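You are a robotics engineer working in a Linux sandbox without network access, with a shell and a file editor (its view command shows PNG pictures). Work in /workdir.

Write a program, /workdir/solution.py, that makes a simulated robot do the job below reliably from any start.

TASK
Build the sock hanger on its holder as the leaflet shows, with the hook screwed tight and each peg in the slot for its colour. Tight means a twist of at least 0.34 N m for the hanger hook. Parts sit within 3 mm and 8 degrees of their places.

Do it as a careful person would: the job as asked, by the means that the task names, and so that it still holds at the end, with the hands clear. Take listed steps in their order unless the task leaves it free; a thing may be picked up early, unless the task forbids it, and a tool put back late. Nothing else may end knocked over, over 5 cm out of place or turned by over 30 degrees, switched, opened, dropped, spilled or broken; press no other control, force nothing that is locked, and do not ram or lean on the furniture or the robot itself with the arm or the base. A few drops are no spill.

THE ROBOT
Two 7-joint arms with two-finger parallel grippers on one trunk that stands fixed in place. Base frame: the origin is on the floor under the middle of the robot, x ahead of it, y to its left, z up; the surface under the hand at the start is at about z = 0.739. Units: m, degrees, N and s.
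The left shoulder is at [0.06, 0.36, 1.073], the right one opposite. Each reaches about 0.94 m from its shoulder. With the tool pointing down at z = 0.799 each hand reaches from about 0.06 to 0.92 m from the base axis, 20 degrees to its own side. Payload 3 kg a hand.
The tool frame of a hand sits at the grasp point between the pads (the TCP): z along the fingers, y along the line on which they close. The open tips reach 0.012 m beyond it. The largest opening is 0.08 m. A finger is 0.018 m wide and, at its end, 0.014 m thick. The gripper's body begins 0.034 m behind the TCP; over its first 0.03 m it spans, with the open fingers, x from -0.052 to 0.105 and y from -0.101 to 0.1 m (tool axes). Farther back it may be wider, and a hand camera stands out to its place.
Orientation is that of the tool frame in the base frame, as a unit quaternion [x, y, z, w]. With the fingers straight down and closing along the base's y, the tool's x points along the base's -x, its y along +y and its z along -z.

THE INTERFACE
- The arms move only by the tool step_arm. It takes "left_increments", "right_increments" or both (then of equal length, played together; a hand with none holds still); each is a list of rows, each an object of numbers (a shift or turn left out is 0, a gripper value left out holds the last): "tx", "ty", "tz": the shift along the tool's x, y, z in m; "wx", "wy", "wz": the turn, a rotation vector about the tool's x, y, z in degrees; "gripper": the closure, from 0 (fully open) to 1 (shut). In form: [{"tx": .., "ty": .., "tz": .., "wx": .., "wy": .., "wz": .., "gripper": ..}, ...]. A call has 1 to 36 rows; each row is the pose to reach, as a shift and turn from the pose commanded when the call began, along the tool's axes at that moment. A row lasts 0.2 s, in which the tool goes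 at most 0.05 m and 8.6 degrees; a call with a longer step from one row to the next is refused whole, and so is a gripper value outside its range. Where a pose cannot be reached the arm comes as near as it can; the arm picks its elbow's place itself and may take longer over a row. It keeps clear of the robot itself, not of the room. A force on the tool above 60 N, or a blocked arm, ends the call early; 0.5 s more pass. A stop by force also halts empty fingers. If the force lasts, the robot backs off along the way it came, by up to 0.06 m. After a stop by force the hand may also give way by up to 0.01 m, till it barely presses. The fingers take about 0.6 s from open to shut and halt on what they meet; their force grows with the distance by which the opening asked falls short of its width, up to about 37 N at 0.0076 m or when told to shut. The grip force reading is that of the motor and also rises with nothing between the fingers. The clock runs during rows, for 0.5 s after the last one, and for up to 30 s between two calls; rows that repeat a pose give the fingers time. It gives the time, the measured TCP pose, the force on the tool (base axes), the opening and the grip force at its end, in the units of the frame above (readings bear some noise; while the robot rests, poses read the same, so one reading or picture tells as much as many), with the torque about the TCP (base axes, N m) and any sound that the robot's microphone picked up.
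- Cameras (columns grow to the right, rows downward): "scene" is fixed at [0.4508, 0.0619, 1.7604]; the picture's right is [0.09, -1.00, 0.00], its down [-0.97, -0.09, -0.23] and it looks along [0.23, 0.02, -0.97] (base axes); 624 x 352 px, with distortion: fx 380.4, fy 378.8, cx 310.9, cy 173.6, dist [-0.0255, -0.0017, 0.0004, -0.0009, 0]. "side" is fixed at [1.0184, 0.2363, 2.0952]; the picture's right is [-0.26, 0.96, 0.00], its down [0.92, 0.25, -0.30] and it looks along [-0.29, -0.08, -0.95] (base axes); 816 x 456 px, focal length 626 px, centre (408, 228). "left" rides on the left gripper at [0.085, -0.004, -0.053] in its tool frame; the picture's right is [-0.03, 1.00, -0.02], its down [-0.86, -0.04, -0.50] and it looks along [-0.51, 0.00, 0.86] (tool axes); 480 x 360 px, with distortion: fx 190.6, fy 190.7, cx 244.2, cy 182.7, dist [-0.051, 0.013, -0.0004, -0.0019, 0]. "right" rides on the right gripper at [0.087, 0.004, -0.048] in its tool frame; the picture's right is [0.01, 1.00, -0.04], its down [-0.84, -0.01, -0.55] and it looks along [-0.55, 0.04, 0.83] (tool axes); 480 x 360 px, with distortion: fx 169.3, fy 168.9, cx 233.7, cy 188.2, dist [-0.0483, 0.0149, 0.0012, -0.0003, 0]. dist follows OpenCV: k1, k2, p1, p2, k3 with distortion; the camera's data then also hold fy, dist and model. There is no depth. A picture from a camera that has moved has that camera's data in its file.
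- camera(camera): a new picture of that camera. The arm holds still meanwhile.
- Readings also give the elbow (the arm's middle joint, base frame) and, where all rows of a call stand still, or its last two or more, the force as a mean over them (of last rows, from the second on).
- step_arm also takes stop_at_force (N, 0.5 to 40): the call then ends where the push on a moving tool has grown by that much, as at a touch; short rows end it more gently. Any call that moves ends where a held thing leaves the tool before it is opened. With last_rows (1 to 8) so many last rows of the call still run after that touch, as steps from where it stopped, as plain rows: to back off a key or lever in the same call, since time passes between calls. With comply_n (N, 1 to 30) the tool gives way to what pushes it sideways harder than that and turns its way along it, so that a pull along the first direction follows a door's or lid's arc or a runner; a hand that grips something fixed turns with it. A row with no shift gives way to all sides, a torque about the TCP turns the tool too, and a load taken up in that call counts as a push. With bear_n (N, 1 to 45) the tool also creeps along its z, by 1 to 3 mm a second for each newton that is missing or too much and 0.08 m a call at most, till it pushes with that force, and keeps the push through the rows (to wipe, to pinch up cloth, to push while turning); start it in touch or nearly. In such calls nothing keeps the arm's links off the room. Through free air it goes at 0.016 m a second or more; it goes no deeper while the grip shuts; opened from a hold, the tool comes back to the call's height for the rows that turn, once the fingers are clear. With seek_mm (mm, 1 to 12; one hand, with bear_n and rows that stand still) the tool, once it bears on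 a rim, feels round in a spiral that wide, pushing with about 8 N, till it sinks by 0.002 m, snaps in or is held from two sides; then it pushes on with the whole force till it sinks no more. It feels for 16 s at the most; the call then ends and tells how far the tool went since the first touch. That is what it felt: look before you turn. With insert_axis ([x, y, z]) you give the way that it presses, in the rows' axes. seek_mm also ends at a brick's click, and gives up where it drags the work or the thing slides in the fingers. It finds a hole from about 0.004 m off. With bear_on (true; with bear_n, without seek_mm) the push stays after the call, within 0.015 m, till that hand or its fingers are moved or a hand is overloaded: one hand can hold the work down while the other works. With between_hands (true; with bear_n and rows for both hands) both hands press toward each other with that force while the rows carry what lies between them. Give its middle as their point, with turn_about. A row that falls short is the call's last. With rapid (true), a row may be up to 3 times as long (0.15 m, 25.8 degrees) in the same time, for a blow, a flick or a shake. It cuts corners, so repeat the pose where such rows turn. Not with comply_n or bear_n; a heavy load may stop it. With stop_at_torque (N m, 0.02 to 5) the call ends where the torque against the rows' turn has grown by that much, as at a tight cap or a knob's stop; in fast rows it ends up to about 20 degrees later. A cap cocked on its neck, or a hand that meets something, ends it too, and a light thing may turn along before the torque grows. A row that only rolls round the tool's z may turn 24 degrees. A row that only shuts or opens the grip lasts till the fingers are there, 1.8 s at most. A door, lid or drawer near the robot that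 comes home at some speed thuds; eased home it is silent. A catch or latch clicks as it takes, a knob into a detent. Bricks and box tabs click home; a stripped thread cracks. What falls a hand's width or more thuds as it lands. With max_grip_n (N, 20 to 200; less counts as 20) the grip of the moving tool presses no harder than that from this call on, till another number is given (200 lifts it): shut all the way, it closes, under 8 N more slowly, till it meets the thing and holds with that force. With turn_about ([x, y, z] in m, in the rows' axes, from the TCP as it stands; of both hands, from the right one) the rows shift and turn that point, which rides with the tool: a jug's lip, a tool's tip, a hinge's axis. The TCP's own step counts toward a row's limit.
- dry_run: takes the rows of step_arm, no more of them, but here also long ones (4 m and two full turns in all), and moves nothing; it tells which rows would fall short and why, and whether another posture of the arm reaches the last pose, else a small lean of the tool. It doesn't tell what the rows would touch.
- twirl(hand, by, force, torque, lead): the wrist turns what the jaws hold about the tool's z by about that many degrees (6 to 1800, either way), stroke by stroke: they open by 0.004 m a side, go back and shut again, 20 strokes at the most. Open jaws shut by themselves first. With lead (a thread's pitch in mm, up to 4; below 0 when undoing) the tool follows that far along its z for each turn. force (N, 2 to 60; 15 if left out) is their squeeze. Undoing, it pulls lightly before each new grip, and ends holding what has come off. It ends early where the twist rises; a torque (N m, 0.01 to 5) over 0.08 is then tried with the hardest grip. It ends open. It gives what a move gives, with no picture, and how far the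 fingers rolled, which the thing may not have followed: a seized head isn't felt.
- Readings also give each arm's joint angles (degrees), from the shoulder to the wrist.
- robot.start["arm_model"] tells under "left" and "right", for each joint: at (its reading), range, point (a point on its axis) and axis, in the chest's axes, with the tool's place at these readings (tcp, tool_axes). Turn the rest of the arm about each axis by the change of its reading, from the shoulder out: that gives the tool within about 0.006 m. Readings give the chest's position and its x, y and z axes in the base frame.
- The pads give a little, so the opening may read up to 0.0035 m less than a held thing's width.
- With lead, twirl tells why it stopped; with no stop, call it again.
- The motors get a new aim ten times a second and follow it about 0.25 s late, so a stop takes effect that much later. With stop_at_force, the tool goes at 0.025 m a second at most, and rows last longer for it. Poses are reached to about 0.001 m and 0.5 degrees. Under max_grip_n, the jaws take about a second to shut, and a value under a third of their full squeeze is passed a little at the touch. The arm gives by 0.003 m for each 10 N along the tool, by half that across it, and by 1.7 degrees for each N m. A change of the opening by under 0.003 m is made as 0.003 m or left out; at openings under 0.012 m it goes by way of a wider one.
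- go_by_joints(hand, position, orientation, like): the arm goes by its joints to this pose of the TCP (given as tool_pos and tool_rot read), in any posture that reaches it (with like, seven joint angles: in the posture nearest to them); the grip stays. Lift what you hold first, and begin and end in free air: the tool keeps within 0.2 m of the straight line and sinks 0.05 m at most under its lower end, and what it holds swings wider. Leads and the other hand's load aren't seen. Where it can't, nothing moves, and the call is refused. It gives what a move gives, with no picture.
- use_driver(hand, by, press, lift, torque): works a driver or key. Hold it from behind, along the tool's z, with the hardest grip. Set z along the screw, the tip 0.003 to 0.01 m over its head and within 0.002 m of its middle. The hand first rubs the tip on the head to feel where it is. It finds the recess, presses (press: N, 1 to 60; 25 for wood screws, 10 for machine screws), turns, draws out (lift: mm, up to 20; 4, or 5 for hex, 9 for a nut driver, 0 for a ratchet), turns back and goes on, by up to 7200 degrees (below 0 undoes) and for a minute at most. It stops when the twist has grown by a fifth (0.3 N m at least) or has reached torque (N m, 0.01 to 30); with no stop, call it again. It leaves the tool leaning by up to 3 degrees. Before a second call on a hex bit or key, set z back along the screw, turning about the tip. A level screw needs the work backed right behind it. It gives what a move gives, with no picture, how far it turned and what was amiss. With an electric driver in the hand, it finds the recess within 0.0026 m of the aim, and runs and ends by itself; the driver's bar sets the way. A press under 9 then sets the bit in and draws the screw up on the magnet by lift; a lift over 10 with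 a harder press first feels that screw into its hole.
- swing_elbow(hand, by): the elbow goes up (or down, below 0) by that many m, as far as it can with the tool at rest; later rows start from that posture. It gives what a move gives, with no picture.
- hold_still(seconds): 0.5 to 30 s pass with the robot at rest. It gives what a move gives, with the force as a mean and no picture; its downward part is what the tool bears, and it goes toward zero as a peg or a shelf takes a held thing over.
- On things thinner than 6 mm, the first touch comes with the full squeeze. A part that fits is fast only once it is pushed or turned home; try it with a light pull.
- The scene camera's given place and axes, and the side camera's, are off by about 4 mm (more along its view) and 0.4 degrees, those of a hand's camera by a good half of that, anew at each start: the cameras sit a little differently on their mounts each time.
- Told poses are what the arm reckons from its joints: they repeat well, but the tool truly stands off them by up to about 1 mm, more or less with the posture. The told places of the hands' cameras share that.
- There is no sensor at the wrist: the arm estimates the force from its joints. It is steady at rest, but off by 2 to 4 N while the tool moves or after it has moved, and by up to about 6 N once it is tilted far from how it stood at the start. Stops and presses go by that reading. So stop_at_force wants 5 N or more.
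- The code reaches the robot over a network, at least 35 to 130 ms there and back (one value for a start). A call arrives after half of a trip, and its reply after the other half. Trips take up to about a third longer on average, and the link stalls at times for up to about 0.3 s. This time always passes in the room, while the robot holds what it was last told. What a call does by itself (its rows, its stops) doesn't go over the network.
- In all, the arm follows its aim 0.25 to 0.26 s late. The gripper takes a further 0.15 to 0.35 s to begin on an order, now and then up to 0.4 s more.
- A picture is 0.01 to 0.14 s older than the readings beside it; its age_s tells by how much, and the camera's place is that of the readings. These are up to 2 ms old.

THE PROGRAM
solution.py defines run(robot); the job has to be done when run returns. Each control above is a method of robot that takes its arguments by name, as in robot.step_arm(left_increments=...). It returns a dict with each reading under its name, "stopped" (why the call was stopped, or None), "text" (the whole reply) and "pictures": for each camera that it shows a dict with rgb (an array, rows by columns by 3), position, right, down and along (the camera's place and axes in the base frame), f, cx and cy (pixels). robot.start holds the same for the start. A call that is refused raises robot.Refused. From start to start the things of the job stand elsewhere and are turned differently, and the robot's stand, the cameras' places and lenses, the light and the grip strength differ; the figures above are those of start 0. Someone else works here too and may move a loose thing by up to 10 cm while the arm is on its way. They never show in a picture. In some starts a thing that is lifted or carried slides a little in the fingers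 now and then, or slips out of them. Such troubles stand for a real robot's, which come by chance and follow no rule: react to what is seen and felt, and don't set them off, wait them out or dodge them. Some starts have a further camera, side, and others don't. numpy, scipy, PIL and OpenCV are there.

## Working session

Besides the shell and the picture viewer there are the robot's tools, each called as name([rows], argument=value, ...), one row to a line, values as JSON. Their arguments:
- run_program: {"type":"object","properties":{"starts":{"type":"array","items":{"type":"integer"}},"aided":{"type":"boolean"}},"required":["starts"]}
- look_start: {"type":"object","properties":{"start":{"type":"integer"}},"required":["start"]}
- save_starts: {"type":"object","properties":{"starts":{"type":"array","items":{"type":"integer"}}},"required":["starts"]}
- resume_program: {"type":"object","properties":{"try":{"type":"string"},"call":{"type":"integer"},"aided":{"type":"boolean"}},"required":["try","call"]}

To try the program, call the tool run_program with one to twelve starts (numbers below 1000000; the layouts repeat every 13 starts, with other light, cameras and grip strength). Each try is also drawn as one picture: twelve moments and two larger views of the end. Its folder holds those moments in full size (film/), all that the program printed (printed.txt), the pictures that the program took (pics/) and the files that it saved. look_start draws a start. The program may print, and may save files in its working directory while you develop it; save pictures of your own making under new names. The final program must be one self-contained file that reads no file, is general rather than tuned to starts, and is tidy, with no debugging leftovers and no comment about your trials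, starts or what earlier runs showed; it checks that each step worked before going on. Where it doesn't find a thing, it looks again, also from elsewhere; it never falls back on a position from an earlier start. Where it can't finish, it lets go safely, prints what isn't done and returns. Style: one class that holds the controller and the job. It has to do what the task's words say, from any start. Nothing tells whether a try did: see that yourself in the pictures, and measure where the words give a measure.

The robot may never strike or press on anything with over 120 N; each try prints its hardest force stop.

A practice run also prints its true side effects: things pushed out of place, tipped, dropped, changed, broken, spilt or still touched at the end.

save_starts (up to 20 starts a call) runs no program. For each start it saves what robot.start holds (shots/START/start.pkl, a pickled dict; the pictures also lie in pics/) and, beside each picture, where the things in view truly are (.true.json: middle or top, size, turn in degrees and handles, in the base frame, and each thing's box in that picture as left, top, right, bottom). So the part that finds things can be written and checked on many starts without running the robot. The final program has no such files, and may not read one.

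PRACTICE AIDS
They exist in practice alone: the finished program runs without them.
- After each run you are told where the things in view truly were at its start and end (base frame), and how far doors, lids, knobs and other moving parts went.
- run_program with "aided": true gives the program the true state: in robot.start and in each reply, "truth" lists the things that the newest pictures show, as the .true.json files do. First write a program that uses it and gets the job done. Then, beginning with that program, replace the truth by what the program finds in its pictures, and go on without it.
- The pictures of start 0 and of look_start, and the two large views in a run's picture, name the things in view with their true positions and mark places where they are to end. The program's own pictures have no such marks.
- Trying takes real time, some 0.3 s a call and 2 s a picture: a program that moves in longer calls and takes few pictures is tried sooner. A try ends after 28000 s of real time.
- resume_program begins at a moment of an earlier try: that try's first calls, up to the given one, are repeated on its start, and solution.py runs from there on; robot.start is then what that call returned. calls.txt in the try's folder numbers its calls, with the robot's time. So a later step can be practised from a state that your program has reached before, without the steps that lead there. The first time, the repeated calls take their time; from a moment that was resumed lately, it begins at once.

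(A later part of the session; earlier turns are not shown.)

```bash
cd /workdir; wc -l src/*.py; cat src/p1_geom.py src/p2_shapes.py
```

```text
  141 src/p1_geom.py
  233 src/p2_shapes.py
  190 src/p3_vision.py
  360 src/p4_find.py
  294 src/p5_plan.py
  621 src/p6_job.py
 1839 total
"""Builds the sock hanger on its holder: hub, four arms, hook and twelve pegs.

Poses are 4 x 4 matrices in the base frame, lengths are metres and angles degrees.
Every part has a small solid model. Its pose comes from fitting the model's edges to
pictures of the hand cameras; grips are chosen by reach and clearance.
"""
from functools import lru_cache
from itertools import permutations, product
from types import SimpleNamespace as Record

import cv2
import numpy as np
from scipy import ndimage
from scipy.optimize import linear_sum_assignment
from scipy.spatial.transform import Rotation

HANDS = ("left", "right")
SIDES = {"left": 1, "right": -1}
X, Y, Z = np.eye(3)
MM = 0.001
FULL_OPENING = 0.08
PIXEL_OFFSET = 0.5
TABLE_HEIGHT = 0.739
AREA = np.array([[0.40, -0.70], [1.20, 0.76]])

SHOULDER = np.array([0.06, 0.36, 1.073])
UPPER_ARM, FOREARM, WRIST_OFFSET, WRIST_BACK = 0.3266, 0.3928, 0.088, 0.207
ROLL_MIDDLE, ROLL_RANGE = -45.0, 164.0

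# Boxes round the gripper's body, its camera and the wrist, in mm in the tool frame.
HAND_FRONT = [((-19, -101, -50), (19, 101, -34)), ((-52, -28, -80), (-19, 28, -35)),
              ((62, -24, -80), (108, 24, -33))]
HAND_BACK = [((-26, -102, -75), (26, 102, -55)), ((-32, -104, -106), (32, 104, -75)),
             ((30, -24, -110), (108, 24, -80)), ((-52, -52, -250), (52, 52, -106))]
MARGIN_COSTS = {1: np.inf, 3: 6.0, 6: 2.0, 12: 0.7}
REGRIP_COST = 6.0
ROUGH_COST = 45.0
DRAG_HEIGHT = 10 * MM

GIVE_PER_NEWTON = 0.45 * MM
PUSH_FIT_LENGTH = 27 * MM
SOCKET_PLAY = 2.3
THREAD_LEAD = 1.7 * MM
TIGHT_TWIST = 0.5
CAMERA_IN_TOOL = np.array([0.085, 0.0, -0.05])
PARKED = np.array([0.55, 0.66, 1.06])
OVERVIEW = (("right", 0.62, -0.25), ("right", 0.60, 0.0), ("left", 0.62, 0.42), ("left", 0.62, 0.2), ("left", 0.60, 0.0))

# Sizes of the kit in mm; one common scale factor is measured at every start.
SIZE = Record(
    socket=41.63, socket_hole=27.79, socket_top=62.5, socket_depth=15.0,
    strip_width=28.37, strip_top=6.8,
    post_in=139.0, post_out=154.17, post_width=28.33, post_top=67.1,
    hub=51.63, hub_bottom=11.5, hub_top=29.45, spigot=26.8, stud=10.8, stud_top=53.0,
    hub_corner=4.34, hub_hole=10.1, hub_hole_at=17.12,
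    arm_length=140.94, arm_width=21.07, arm_bottom=13.4, arm_top=22.55, foot=11.5,
    tenon=9.64, tenon_at=-64.73, arm_seat=17.15,
    slot_length=16.67, slot_width=10.81, slot_first=-22.82, slot_pitch=32.37,
    rack_length=148.7, rack_width=91.7, rack_top=78.5, rack_board=7.0,
    rack_pitch=43.75, rack_row=45.8,
    head=19.3, head_height=10.6, neck=10.0, neck_width=15.2, neck_thickness=9.6,
    legs=15.5, legs_width=13.3, legs_thickness=8.4, jaws=56.0, jaws_width=9.0, peg_length=72.0, peg_tip=6.2,
    flange=50.8, flange_top=4.4, boss=28.9, boss_top=21.5,
    wire=7.2, ring=18.75, ring_at=54.5, ring_from=-33.7, stem_top=29.4,
    sheet_width=405.0, sheet_height=330.0, sheet_lean=30.0,
)
MIDDLE = {"hub": (0, 0, 19), "arm": (0, 0, 16), "hook": (0, 0, 16), "peg": (0, 0, -18)}
SYMMETRY = {"hub": 4, "arm": 1, "hook": 1, "peg": 2, "holder": 4, "rack": 2}
SPINE = {"hub": [(0, 0, 6), (0, 0, 26), (0, 0, 46)], "arm": [(x, 0, 18) for x in range(-63, 64, 21)],
         "hook": [(0, 0, 14), (18, 0, 54), (0, 0, 73), (-18, 0, 54)], "peg": [(0, 0, z) for z in range(6, -70, -18)]}
PLAN_VIEW = MM * np.array([0, -150, 62])
PEG_TINTS = {"red": (0.7, -0.3, -0.4), "yellow": (0.4, 0.25, -0.65), "blue": (-0.4, 0.03, 0.37)}


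# ---------------------------------------------------------------------------- geometry

def unit(v):
    v = np.asarray(v, float)
    return v / np.maximum(np.linalg.norm(v, axis=-1, keepdims=True), 1e-12)


def shift(v):
    pose = np.eye(4)
    pose[:3, 3] = v
    return pose


def turn(axis, degrees=1.0):
    pose = np.eye(4)
    pose[:3, :3] = cv2.Rodrigues(np.radians(np.asarray(axis, float) * degrees))[0]
    return pose


def inverse(pose):
    result = np.eye(4)
    result[:3, :3] = pose[:3, :3].T
    result[:3, 3] = -pose[:3, 3] @ pose[:3, :3]
    return result


def apply(pose, points):
    return np.asarray(points, float) @ pose[:3, :3].T + pose[:3, 3]


def rotation_of(pose):
    """The rotation vector of a pose, in degrees."""
    return Rotation.from_matrix(pose[:3, :3]).as_rotvec(degrees=True)


def gap(a, b):
    """The distance and the angle between two poses."""
    cosine = (np.sum(a[:3, :3] * b[:3, :3]) - 1) / 2
    return np.linalg.norm(a[:3, 3] - b[:3, 3]), np.degrees(np.arccos(np.clip(cosine, -1, 1)))


def blend(a, b, share):
    step = inverse(a) @ b
    return a @ shift(share * step[:3, 3]) @ turn(rotation_of(step), share)


def angle_between(a, b):
    return np.degrees(np.arccos(np.clip(unit(a) @ unit(b), -1, 1)))


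def heading(v):
    return np.degrees(np.arctan2(v[1], v[0]))


def wrapped(degrees, period=360.0):
    return (degrees + period / 2) % period - period / 2


def levelled(pose):
    return shift(pose[:3, 3]) @ turn(Z, heading(pose[:3, 0]))


def pointing_down(position, yaw=0.0, pitch=0.0):
    """A tool pose; at yaw 0 its camera is on the robot's side, pitch points it ahead."""
    return shift(position) @ turn(Z, yaw) @ turn(Y, 180 - pitch)


# ------------------------------------------------------------------------- part models
# An edge sample is a row of: point, tangent, the normals of its two faces, the radius
# it is rounded with, and the widths of its two faces. Outlines of round bodies have no
# normals, and their radius is signed for the side.

def straight_edge(start, end, normals, widths, radius=0.0, trim=2.0, spacing=3.0):
    start, end = np.array(start, float), np.array(end, float)
    length = np.linalg.norm(end - start)
    along = (end - start) / length
    trim = min(trim, 0.35 * length)
    steps = np.linspace(trim, length - trim, max(2, int(round(length) / spacing)))
    inset = radius * (normals[0] + normals[1])
    return [np.r_[start + s * along - inset, along, normals[0], normals[1], radius, widths]
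            for s in steps]


def box_edges(low, high, bevel=0.0, corner=0.0, spacing=3.0):
    bounds, axes, rows = np.array([low, high], float), np.eye(3), []
    extent = bounds[1] - bounds[0]
    for k, side_a, side_b in product(range(3), (0, 1), (0, 1)):
        a, b = (k + 1) % 3, (k + 2) % 3
        start = bounds[0, k] * axes[k] + bounds[side_a, a] * axes[a] + bounds[side_b, b] * axes[b]
        normals = (2 * side_a - 1) * axes[a], (2 * side_b - 1) * axes[b]
        rows += straight_edge(start, start + extent[k] * axes[k], normals, extent[[b, a]],
                              corner if k == 2 else bevel, 2.0 + round(corner) / 2, spacing)
    return rows


def hole_edges(centre, length, width, depth, facing=1):
    rows = []
    for (across, along, a, b), side in product(((X, Y, length, width), (Y, X, width, length)), (-1, 1)):
        middle = np.array(centre, float) + side * across * a / 2
        rows += straight_edge(middle - along * b / 2, middle + along * b / 2,
                              (facing * Z, -side * across), (20, depth), spacing=2.0)
    return rows


def round_outline(start, end, radius, trim=1.5):
    return [row for side in (-1, 1)
            for row in straight_edge(start, end, (0 * Z, 0 * Z), (0, 0), side * radius, trim, 2.0)]


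def cylinder_edges(diameter, bottom, top, bevel=0.8):
    rows = round_outline(bottom * Z, top * Z, diameter / 2)
    for angle in np.linspace(0, 2 * np.pi, 48 if diameter > 25 else 24, endpoint=False):
        out = np.array([np.cos(angle), np.sin(angle), 0])
        for height, face in ((bottom, -Z), (top, Z)):
            point = out * diameter / 2 + height * Z - bevel * (out + face)
            rows.append(np.r_[point, np.cross(Z, out), face, out, bevel, diameter, top - bottom])
    return rows


def block(length, width, bottom, top, x=0.0, y=0.0):
    return (x - length / 2, y - width / 2, bottom), (x + length / 2, y + width / 2, top)


def holder_model(s):
    post_at, post = (s.post_in + s.post_out) / 2, s.post_out - s.post_in
    boxes = [block(s.socket, s.socket, s.strip_top, s.socket_top),
             block(2 * s.post_out, s.strip_width, 0, s.strip_top),
             block(s.strip_width, 2 * s.post_out, 0, s.strip_top)]
    for side in (-1, 1):
        boxes += [block(post, s.post_width, 0, s.post_top, x=side * post_at),
                  block(s.post_width, post, 0, s.post_top, y=side * post_at)]
    edges = hole_edges(s.socket_top * Z, s.socket_hole, s.socket_hole, s.socket_depth)
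    for number, box in enumerate(boxes):
        edges += [row for row in box_edges(*box, 0.5, 0.5, 8.0 if number in (1, 2) else 4.0)
                  if row[2] > box[0][2] + 1]
    return edges, boxes, [], []


def hub_model(s):
    boxes = [block(s.hub, s.hub, s.hub_bottom, s.hub_top), block(s.spigot, s.spigot, 0, s.hub_bottom)]
    edges = box_edges(*boxes[0], 0.5, s.hub_corner) + box_edges(*boxes[1], 0.5, 1.0)
    for out in (X, Y, -X, -Y):
        edges += hole_edges(out * s.hub_hole_at + s.hub_top * Z, s.hub_hole, s.hub_hole, 13)
    edges += round_outline(s.hub_top * Z, s.stud_top * Z, s.stud / 2)
    return edges, boxes, [(s.stud / 2, s.hub_top, s.stud_top)], []


def arm_model(s):
    half, thickness = s.arm_length / 2, s.arm_top - s.arm_bottom
    foot = block(s.foot, s.arm_width, 0, s.arm_bottom + 2, x=half - s.foot / 2)
    tenon = block(s.tenon, s.tenon, 0, s.arm_bottom + 2, x=s.tenon_at)
    edges = box_edges(*block(s.arm_length, s.arm_width, s.arm_bottom, s.arm_top), 0.5, 3.0, 4.0)
    edges += [row for row in box_edges(*foot, 0.5, 2.0) + box_edges(*tenon, 0.3, 0.3, 2.0)
              if row[2] < s.arm_bottom]
    rail = (s.arm_width - s.slot_width) / 2
    boxes = [foot, tenon] + [block(s.arm_length, rail, s.arm_bottom, s.arm_top,
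                                   y=side * (s.arm_width - rail) / 2) for side in (-1, 1)]
    ends = [-half]
    for x in s.slot_first + s.slot_pitch * np.arange(3):
        ends += [x - s.slot_length / 2, x + s.slot_length / 2]
        edges += hole_edges((x, 0, s.arm_top), s.slot_length, s.slot_width, thickness)
        edges += hole_edges((x, 0, s.arm_bottom), s.slot_length, s.slot_width, thickness, -1)
    for a, b in np.reshape(ends + [half], (-1, 2)):
        boxes.append(block(b - a, s.arm_width, s.arm_bottom, s.arm_top, x=(a + b) / 2))
    return edges, boxes, [], []


def rack_model(s):
    board = block(s.rack_length, s.rack_width, s.rack_top - s.rack_board, s.rack_top)
    edges = [row for row in box_edges(*board, 0.5, 3.0, 4.0) if row[2] > s.rack_top - 1]
    base = block(s.rack_length + 8, s.rack_width + 8, 0, 5)
    return edges, [base, block(s.rack_length, s.rack_width, 0, s.rack_top)], [], []


def peg_model(s):
    """The origin is under the head; the flat body hangs below, wide along x."""
    edges = cylinder_edges(s.head, 0, s.head_height)
    profile = np.array([(s.neck_width, s.neck_thickness, 0), (s.neck_width, s.neck_thickness, s.neck),
                        (s.legs_width, s.legs_thickness, s.legs), (s.jaws_width, s.legs_thickness, s.jaws),
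                        (s.peg_tip, s.legs_thickness, s.peg_length)])
    for a, b in product((-1, 1), repeat=2):
        corners = profile * (a / 2, b / 2, -1)
        for start, end in zip(corners, corners[1:]):
            edges += straight_edge(start, end, (a * X, b * Y), (0, 0), trim=1.0)
    boxes = [block(width, thickness, -depth, 0) for width, thickness, depth in profile[1:]]
    edges += [row for row in box_edges(*boxes[-1], spacing=2.0) if row[2] < 1 - s.peg_length]
    return edges, boxes, [(s.head / 2, 0, s.head_height)], []


def hook_model(s):
    """The origin is under the flange; the ring lies in the x-z plane and is closed at +x."""
    angles = np.radians(np.linspace(s.ring_from, 204, 11))
    wire = [s.boss_top * Z, s.stem_top * Z]
    wire += [s.ring_at * Z + s.ring * (np.cos(a) * X + np.sin(a) * Z) for a in angles]
    edges = cylinder_edges(s.flange, 0, s.flange_top, 1.2) + cylinder_edges(s.boss, 1, s.boss_top, 1.2)
    for start, end in zip(wire, wire[1:]):
        edges += round_outline(start, end, s.wire / 2, trim=1.0)
    cylinders = [(s.flange / 2, 0, s.flange_top), (s.boss / 2, 0, s.boss_top)]
    beads = [np.r_[start + t * (end - start), s.wire / 2]
             for start, end in zip(wire, wire[1:]) for t in (0.0, 0.5)] + [np.r_[wire[-1], s.wire / 2]]
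    return edges, [], cylinders, beads


def leaflet_model(s):
    """The origin is the middle of the sheet's lower edge; z runs up the sheet and x goes into it."""
    corner = Y * s.sheet_width / 2
    edges = straight_edge(-corner, corner, (-X, -Z), (0, 0), spacing=8.0)
    for side in (-1, 1):
        edges += straight_edge(side * corner, side * corner + 100 * Z, (-X, side * Y), (0, 0), spacing=5.0)
    return edges, [block(2, s.sheet_width + 20, z, z + 10, x=1) for z in np.arange(0, s.sheet_height, 10)], [], []


@lru_cache(maxsize=None)
def model(kind):
    """Edge samples and solids (boxes, cylinders round z, beads) of a kind of part, unscaled."""
    edges, boxes, cylinders, beads = {
        "holder": holder_model, "hub": hub_model, "arm": arm_model, "rack": rack_model,
        "peg": peg_model, "hook": hook_model, "leaflet": leaflet_model}[kind](SIZE)
    edges, boxes = np.reshape(edges, (-1, 15)), MM * np.reshape(boxes, (-1, 2, 3))
    cylinders, beads = MM * np.reshape(cylinders, (-1, 3)), MM * np.reshape(beads, (-1, 4))
    circle = np.array([turn(Z, angle)[:3, 0] for angle in range(0, 360, 20)])
    ball = unit([p for p in product((-1, 0, 1), repeat=3) if any(p)])
    pieces = [np.array(list(product(*box.T))) for box in boxes]
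    pieces += [np.vstack([radius * circle + z * Z for z in ends]) for radius, *ends in cylinders]
    pieces += [np.vstack([bead[:3] + bead[3] * ball for bead in beads[i:i + 3]])
               for i in range(0, len(beads) - 1, 2)]
    corners = np.vstack(pieces)
    return Record(points=MM * edges[:, :3], tangents=edges[:, 3:6], normals_a=edges[:, 6:9],
                  normals_b=edges[:, 9:12], radii=MM * edges[:, 12], widths=MM * edges[:, 13:],
                  boxes=boxes, cylinders=cylinders, beads=beads, corners=corners,
                  piece_ends=np.cumsum([len(piece) for piece in pieces])[:-1],
                  middle=MM * np.array(MIDDLE.get(kind, (0, 0, 60))),
                  reach=np.linalg.norm(corners, axis=1).max())


@lru_cache(maxsize=None)
def rests(kind):
    """The poses, unscaled, in which a part can lie on the plane z = 0 with its middle over the origin."""
    shape, poses = model(kind), []
    for azimuth in {"hub": (0,), "arm": (90, 270, 0, 180), "hook": range(0, 360, 30), "peg": (0, 90)}[kind]:
        plane = np.array([turn(Z, azimuth)[:3, 0], Z])
        profile = (shape.corners - shape.middle) @ plane.T
        hull = cv2.convexHull(np.float32(profile / MM).round(2))[:, 0] * MM
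        for a, b in zip(hull, np.roll(hull, -1, 0)):
            along = unit(b - a)
            foot = a - (a @ along) * along
            up = -unit(foot) @ plane
            stable = a @ along < -2 * MM and b @ along > 2 * MM and foot[0] > -0.1 * MM
            if stable and all(angle_between(up, pose[2, :3]) > 5 for pose in poses):
                axis = unit(np.cross(up, Z)) if abs(up[2]) < 0.9999 else X
                poses.append(shift(np.linalg.norm(foot) * Z) @ turn(axis, angle_between(up, Z))
                             @ shift(-shape.middle))
    return poses


def new_part(kind, pose, colour=None, carrier=None):
    return Record(kind=kind, pose=pose, colour=colour, carrier=carrier)


def is_upright(part):
    return angle_between(part.pose[:3, 2], Z) < 2.5


def scaled(pose, scale):
    return shift(pose[:3, 3] * (scale - 1)) @ pose


def middle_of(part, scale):
    return apply(part.pose, scale * model(part.kind).middle)


def hidden_by(boxes, cylinders, eye, points):
    """Which of the sight lines from the eye to the points run through one of the solids."""
    rays = points - eye
    rays = np.where(np.abs(rays) < 1e-9, 1e-9, rays)
    cuts = (boxes[None] - eye) / rays[:, None, None]
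    enter, leave = cuts.min(2).max(-1), cuts.max(2).min(-1)
    hidden = ((enter < leave) & (enter < 1) & (leave > 0)).any(1)
    for radius, bottom, top in cylinders:
        cuts = np.sort((np.array([bottom, top]) - eye[2]) / rays[:, 2:], 1).clip(0, 1)
        nearest = (-rays[:, :2] @ eye[:2] / (rays[:, :2] ** 2).sum(1)).clip(cuts[:, 0], cuts[:, 1])
        inside = np.linalg.norm(eye[:2] + nearest[:, None] * rays[:, :2], axis=1) < radius
        hidden |= inside & (cuts[:, 0] < cuts[:, 1])
    return hidden


def finger_boxes(opening):
    """The two fingers in the tool frame."""
    boxes = []
    for side in (-1, 1):
        for half, inner, outer, back, front in ((9, 0, 14, -8, 11), (9.5, 3, 19, -20, -8), (11, 4, 26, -36, -20)):
            ys = sorted((side * (opening / MM / 2 + inner), side * (opening / MM / 2 + outer)))
            boxes.append([(-half, ys[0], back), (half, ys[1], front)])
    return MM * np.array(boxes)


def grown(boxes, margin):
    return boxes + margin * np.array([[-1], [1]])
```

```bash
cd /workdir; cat src/p5_plan.py
```

```text
# ----------------------------------------------------------------- reach and clearance

def posture(hand, tools):
    """Roughly how an arm with its elbow up stands for each of the tool poses."""
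    axes, shoulder = tools[..., :3, :3], SHOULDER * (1, SIDES[hand], 1)
    flange = tools[..., :3, 3] - WRIST_BACK * axes[..., 2]
    home = unit((shoulder - flange) * (1, 1, 0))
    offset = unit(np.einsum("...i,...ij->...j", home, axes) * (1, 1, 0))
    wrist = flange + WRIST_OFFSET * np.einsum("...ij,...j->...i", axes, offset)
    stretch = np.linalg.norm(shoulder - wrist, axis=-1)
    corner = np.arccos(np.clip((FOREARM ** 2 + stretch ** 2 - UPPER_ARM ** 2) / (2 * FOREARM * stretch), -1, 1))
    rise = np.arcsin((shoulder - wrist)[..., 2] / stretch)
    slope = np.arctan2(-axes[..., 2, 2], -(home * axes[..., 2]).sum(-1))
    roll = SIDES[hand] * np.degrees(np.arctan2(offset[..., 1], offset[..., 0]))
    return Record(shoulder=shoulder, wrist=wrist, stretch=stretch, roll=wrapped(roll - ROLL_MIDDLE),
                  bend=np.degrees(slope - corner - rise) - 12,
                  sideways=np.degrees(np.arcsin(np.abs(np.cross(home, axes[..., 2])[..., 2]).clip(0, 1))))


def strain(hand, tools):
    """How awkward tool poses are for an arm; infinite where it can't take them."""
    arm = posture(hand, tools)
    lean = np.degrees(np.arccos(-tools[..., 2, 2].clip(-1, 1)))
    roll_left = ROLL_RANGE - np.abs(arm.roll) - 0.4 * arm.sideways
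    cost = lean / 15 + 4 * ramp(arm.stretch, 0.685, 0.717) + ramp(roll_left, 90, 0) + 2 * ramp(arm.bend, 5, -30)
    return np.where((arm.stretch < 0.717) & (roll_left > 8) & (arm.bend > -30), cost, np.inf)


def route(hand, start, end, step=0.04, turn_step=8.0):
    """Tool poses from start to end along a line, turning the way round that the wrist can."""
    lean = angle_between(start[:3, 2], end[:3, 2])
    axis = unit(np.cross(Z, end[:3, 2] @ start[:3, :3]))
    twist = heading((inverse(start @ turn(axis, lean)) @ end)[:3, 0])
    expected = SIDES[hand] * (posture(hand, start).roll - posture(hand, end).roll)
    twist = expected + wrapped(twist - expected)
    way = end[:3, 3] - start[:3, 3]
    count = int(max(np.linalg.norm(way) / step, np.hypot(lean, twist) / turn_step)) + 1
    return [shift(t * way) @ start @ turn(axis, t * lean) @ turn(Z, t * twist)
            for t in np.arange(1, count + 1) / count]


def rows_for(origin, poses):
    """The rows for step_arm; their rotation vectors run on beyond half a turn."""
    rows, last = [], np.zeros(3)
    for pose in poses:
        step = inverse(origin) @ pose
        vector = rotation_of(step)
        last = min((vector, vector - 360 * unit(vector)), key=lambda v: np.linalg.norm(v - last))
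        rows.append(dict(zip(("tx", "ty", "tz", "wx", "wy", "wz"), np.r_[step[:3, 3], last].tolist())))
    return rows


def surface_points(boxes, spacing):
    points = []
    for low, high in boxes:
        steps = [np.linspace(a, b, int((b - a) / spacing) + 2) for a, b in zip(low, high)]
        grid = np.array(list(product(*steps)))
        points.append(grid[((grid == low) | (grid == high)).any(1)])
    return np.vstack(points)


@lru_cache(maxsize=None)
def hand_points():
    """Points on a shut hand in its tool frame, how they move as it opens, and the room to keep under them."""
    fingers = surface_points(finger_boxes(0.01 * MM), 7 * MM)
    body = np.vstack([surface_points(MM * np.array(HAND_FRONT), 10 * MM),
                      surface_points(MM * np.array(HAND_BACK), 25 * MM)])
    points, counts = np.vstack([fingers, body]), (len(fingers), len(body))
    return points, np.sign(points[:, 1]) * np.repeat((0.5, 0), counts), MM * np.repeat((0.5, 5), counts)


@lru_cache(maxsize=None)
def part_points(kind):
    shape = model(kind)
    return np.vstack([shape.corners, shape.points[::3]])


def cells_of(points):
    return (points[..., :2] - AREA[0]) / MM


def relief(parts, table, scale):
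    """Height maps of the table with the parts on it, which are widened by each of the margins."""
    heights = np.full(np.int32(cells_of(AREA[1])), table, np.float32)
    pieces = [piece for part in parts for piece in np.split(
        apply(part.pose, scale * model(part.kind).corners), model(part.kind).piece_ends)]
    for piece in sorted(pieces, key=lambda piece: piece[:, 2].max()):
        hull = cv2.convexHull(np.int32(16 * cells_of(piece)[:, ::-1]))
        cv2.fillConvexPoly(heights, hull, piece[:, 2].max(), shift=4)
    maps = []
    for more in np.diff([0, *MARGIN_COSTS]):
        heights = cv2.dilate(heights, cv2.getStructuringElement(cv2.MORPH_ELLIPSE, (2 * int(more) + 1,) * 2))
        maps.append(heights)
    return np.array(maps)


def depth_in(heights, points):
    """How far points lie under a height map, or under each of several."""
    cells = np.int32(cells_of(points) + 0.5).clip(0, np.array(heights.shape[-2:]) - 1)
    return heights[..., cells[..., 0], cells[..., 1]] - points[..., 2]


def placed(poses, points):
    return points @ poses[:, :3, :3].transpose(0, 2, 1) + poses[:, None, :3, 3]


def lift_needed(hand, tools, openings, heights):
    """How far each tool pose has to go up for hand and forearm to clear a height map."""
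    points, spread, room = hand_points()
    points = placed(tools, points) + spread[:, None] * np.reshape(openings, (-1, 1, 1)) * tools[:, None, :3, 1]
    arm = posture(hand, tools)
    disc = 0.035 * np.array(list(product(range(-2, 3), range(-2, 3), [-2])))
    forearm = [(arm.wrist + back * unit(arm.shoulder - arm.wrist))[:, None] + disc for back in (0.0, 0.13)]
    return np.maximum((depth_in(heights, points) + room).max(-1), depth_in(heights, np.hstack(forearm)).max(-1))


def pose_costs(hand, tools, openings, maps):
    """The strain of tool poses plus a price for little room; infinite where they can't be taken."""
    costs, openings = np.full(len(tools), np.inf), np.broadcast_to(openings, len(tools))
    level = (np.abs(tools[:, 2, 1]) < 0.38) & (tools[:, 2, 2] < -0.2)
    costs[level] = np.maximum(strain(hand, tools[level]), strain(hand, shift(0.08 * Z) @ tools[level]))
    possible = np.flatnonzero(np.isfinite(costs))
    for first in range(0, len(possible), 40):
        some = possible[first:first + 40]
        touching = lift_needed(hand, tools[some], openings[some], maps) > 0
        costs[some] += np.where(touching.T, list(MARGIN_COSTS.values()), 0).max(1)
    return costs + 10 * np.abs(tools[:, 2, 1])


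def way_free(part, scale, roofs, walls, centre):
    """The shift, away from the centre if it can be, that brings a part out from under other things, or None."""
    points = apply(part.pose, scale * part_points(part.kind)) + DRAG_HEIGHT * Z
    outward = heading(points.mean(0) - centre)
    for length, angle in sorted(product(range(0, 150, 10), range(-120, 121, 15)), key=lambda way: way[0] + abs(way[1]) / 2):
        way = length * MM * turn(Z, outward + angle)[:3, 0]
        if depth_in(roofs, points + way).max() < 0:
            blocked = [np.sum(depth_in(walls, points + share * way) > 0) for share in np.linspace(0, 1, 20)]
            if max(blocked) == blocked[0]:
                return way + 4 * MM * unit(way)
    return None


# -------------------------------------------------------------------------------- grips

def faces_of(kind):
    """The sides from which a part can be taken, in mm.

    Each has a frame (z outward, y along the closing line), its height in that frame, the part's width,
    the slack of the open fingers, the places along x and the depths for the pads, and the tool's pitches.
    """
    s, wide = SIZE, range(-60, 61, 15)
    if kind == "hub":
        half = (s.hub_top - s.hub_bottom) / 2
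        return [(turn(Z, yaw) @ shift((s.hub_top - half) * Z) @ turn(Y, side), s.hub / 2 if side % 180 else half,
                 s.hub, 16, (0,) if side % 180 else (0, -14, 14), (14, 8), wide)
                for yaw, side in product(range(0, 360, 90), repeat=2) if yaw < 180]
    if kind == "arm":
        across = s.arm_top - s.arm_bottom, s.arm_width
        return [(shift((s.arm_top - across[0] / 2) * Z - 20 * X) @ turn(X, 90 * side), across[side % 2] / 2,
                 across[1 - side % 2], 15, (-15, 20, 55) if side else range(-15, 76, 15), (13, 7.5),
                 wide if side else range(-60, 61, 10)) for side in range(4)]
    if kind == "hook":
        ring = shift(s.ring_at * Z)
        return ([(ring @ turn(Y, angle), s.ring, s.wire, 19, (0,), (13,), (-30, 0, 30)) for angle in range(-105, 121, 15)]
                + [(ring @ turn(Z, yaw) @ turn(Y, 90), s.wire / 2, 2 * s.ring + s.wire, 16, (0,), (13, 10), wide)
                   for yaw in (90, 270)])
    heads = [shift(s.head_height / 2 * Z) @ turn(Z, yaw) for yaw in range(0, 360, 15)]
    return ([(head, s.head_height / 2, s.head - 1, 9, (0,), (9.3,), range(-40, 41, 10)) for head in heads[:12]]
            + [(head @ turn(Y, 90), s.head / 2, s.head - 1, 12, (0,), (16.5,), range(-60, 61, 5)) for head in heads])


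def grip_set(poses, widths, openings, prices):
    return Record(poses=np.array(poses), widths=np.array(widths), openings=np.array(openings), prices=np.array(prices))


@lru_cache(maxsize=None)
def firm_grips(kind, scale):
    """The grips in which a part lies flat between the pads: tool poses in its frame, widths, openings and prices."""
    options, points = [], scale * part_points(kind)
    for frame, top, width, slack, places, depths, pitches in faces_of(kind):
        boxes = np.vstack([finger_boxes(MM * (scale * width + 3)), grown(MM * np.array(HAND_FRONT + HAND_BACK), 3 * MM)])
        for x, depth, yaw, pitch in product(places, depths, (0, 180), pitches):
            grip = scaled(frame, scale * MM) @ dipped(pointing_down(MM * (scale * (x * X + top * Z) - depth * Z), yaw, pitch))
            local = apply(inverse(grip), points)[:, None]
            if not ((local > boxes[:, 0]) & (local < boxes[:, 1])).all(-1).any():
                options.append((grip, scale * MM * width, MM * (scale * width + slack), abs(x) / 20 + (depth < depths[0])))
    return grip_set(*zip(*options))


def rough_grips(part, scale):
    """Grips that only get some of a part between the fingers, enough to bring it to a free spot; no width is known."""
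    options, lowest = [], lowest_of(part, scale)
    for point in apply(part.pose, scale * MM * np.array(SPINE[part.kind])):
        tip = np.r_[point[:2], max(point[2] - 7 * MM, lowest + MM)]
        for yaw, pitch, roll, opening in product(range(0, 360, 15), range(-60, 61, 15), (0, -15, 15), (0.024, 0.044, 0.076)):
            options.append((inverse(part.pose) @ dipped(pointing_down(tip, yaw, pitch) @ turn(X, roll)), np.nan, opening, 50 * opening))
    return grip_set(*zip(*options))


def dipped(tool):
    """The pose in which the lowest corner of the pads is as high as the given tool point."""
    return shift(MM * (np.abs(tool[2, :3]) @ (9, 20, 12)) * Z) @ tool


def ways_in(kind):
    """The poses, in the frame of its place, in which a part may be let go; a peg may stand proud at first."""
    count = 12 if kind == "hook" else SYMMETRY[kind]
    heights = (0, 13 * MM) if kind == "peg" else (0,)
    return [shift(height * Z) @ turn(Z, 360 * n / count) for height in heights for n in range(count)]


def free_spots(part, maps, table, scale, ground):
    """Poses on free spots of the table in which a part can be put down on its way."""
    free = np.zeros(maps[0].shape, np.uint8)
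    cv2.fillConvexPoly(free, cv2.convexHull(np.int32(cells_of(ground)[:, ::-1])), 1)
    room = cv2.distanceTransform(free & (maps[0] < table + MM), cv2.DIST_L2, 3)
    spots = level_grid(table, 0.01)
    merit = depth_in(room, spots * (1, 1, 0)).clip(0, 90) - 150 * np.linalg.norm(spots - (0.66, 0.15, table), axis=-1)
    poses, points, resting = [], scale * part_points(part.kind), ways_to_rest(part, scale)
    for _ in range(7):
        best = spots[np.unravel_index(merit.argmax(), merit.shape)]
        poses += [shift(best) @ turn(Z, yaw) @ pose for yaw, pose in product(range(0, 360, 30), resting)]
        merit[np.linalg.norm(spots - best, axis=-1) < 0.1] = -np.inf
    return [pose for pose in poses if depth_in(room, apply(pose, points) * (1, 1, 0)).min() > 15]


def ways_to_rest(part, scale):
    """Poses over the origin in which to put a part down: tilted as it is, upright, and halfway to upright."""
    as_it_is = shift(-middle_of(part, scale) * (1, 1, 0) - lowest_of(part, scale) * Z) @ part.pose
    if part.kind == "peg" or is_upright(part):
        return [as_it_is]
    return [as_it_is] + [scaled(pose, scale) for pose in rests(part.kind)
                         if pose[2, 2] > 0.999 or part.kind != "hook" and abs(pose[2, 0]) > 0.999]


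def lowest_of(part, scale):
    return apply(part.pose, scale * model(part.kind).corners)[:, 2].min()


def holding_costs(poses, grips, maps):
    """Costs by pose of the part, hand and grip."""
    return np.reshape([[pose_costs(hand, pose @ grips.poses, grips.openings, maps) + grips.prices / 2 for hand in HANDS]
                       for pose in poses], (-1, len(HANDS), len(grips.poses)))


def ending_costs(ends, grips, maps):
    """Holding costs for pairs of a place and a way in."""
    costs = holding_costs([pose_of(place) @ way for place, way in ends], grips, maps)
    return costs + np.reshape([REGRIP_COST / 2 * (way[2, 3] > 0) for _, way in ends], (-1, 1, 1))


def fitting_costs(kind, ends, grips):
    """The hook is screwed with a grip along its axis and a long first stroke; pegs are best pushed in from above."""
    slant = np.degrees(np.arccos(-grips.poses[:, 2, 2].clip(-1, 1)))
    if kind != "hook":
        return 3 * REGRIP_COST * (kind == "peg") * (np.linalg.norm(grips.poses[:, :2, 3], axis=1) > MM)
    tools = np.reshape([pose_of(place) @ way for place, way in ends], (-1, 1, 4, 4)) @ grips.poses
    costs = np.stack([np.abs(SIDES[hand] * posture(hand, tools).roll - 90) / 40 for hand in HANDS], 1)
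    return np.where((slant < 1) & (np.abs(grips.poses[:, 0, 3]) < MM), costs, np.inf)


def new_place(local, on=None, depth=0.0, part=None, **names):
    """Where a part goes: it sinks in by depth, at the pose local of the part that fills the place it is on."""
    return Record(local=local, on=on, depth=depth, part=part, **names)


def pose_of(place):
    if place.on is None:
        return place.local
    return (pose_of(place.on) if place.on.part is None else place.on.part.pose) @ place.local


def stand_in(seat):
    return new_part(seat.kind, pose_of(seat))


def onward_costs(goals, stations):
    """For each station, what the cheapest chain of moves from there to a goal costs, from holding costs."""
    onward = np.full(len(stations), np.inf)
    for _ in range(3):
        ends = np.vstack([goals, stations + onward[:, None, None]])
        onward = (stations + ends.min(0)).min((1, 2)) + REGRIP_COST
    return onward


def cheapest_move(part, grips, ends, costs, rival=Record(cost=np.inf)):
    """The move with the least of the costs by end, hand and grip, unless the rival is as cheap."""
    if costs.min(initial=np.inf) >= rival.cost:
        return rival
    end, hand, grip = np.unravel_index(costs.argmin(), costs.shape)
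    return Record(cost=costs.min(), part=part, hand=HANDS[hand], grip=grips.poses[grip], width=grips.widths[grip],
                  opening=grips.openings[grip], rough=np.isnan(grips.widths[grip]), place=ends[end][0], way=ends[end][1])
```

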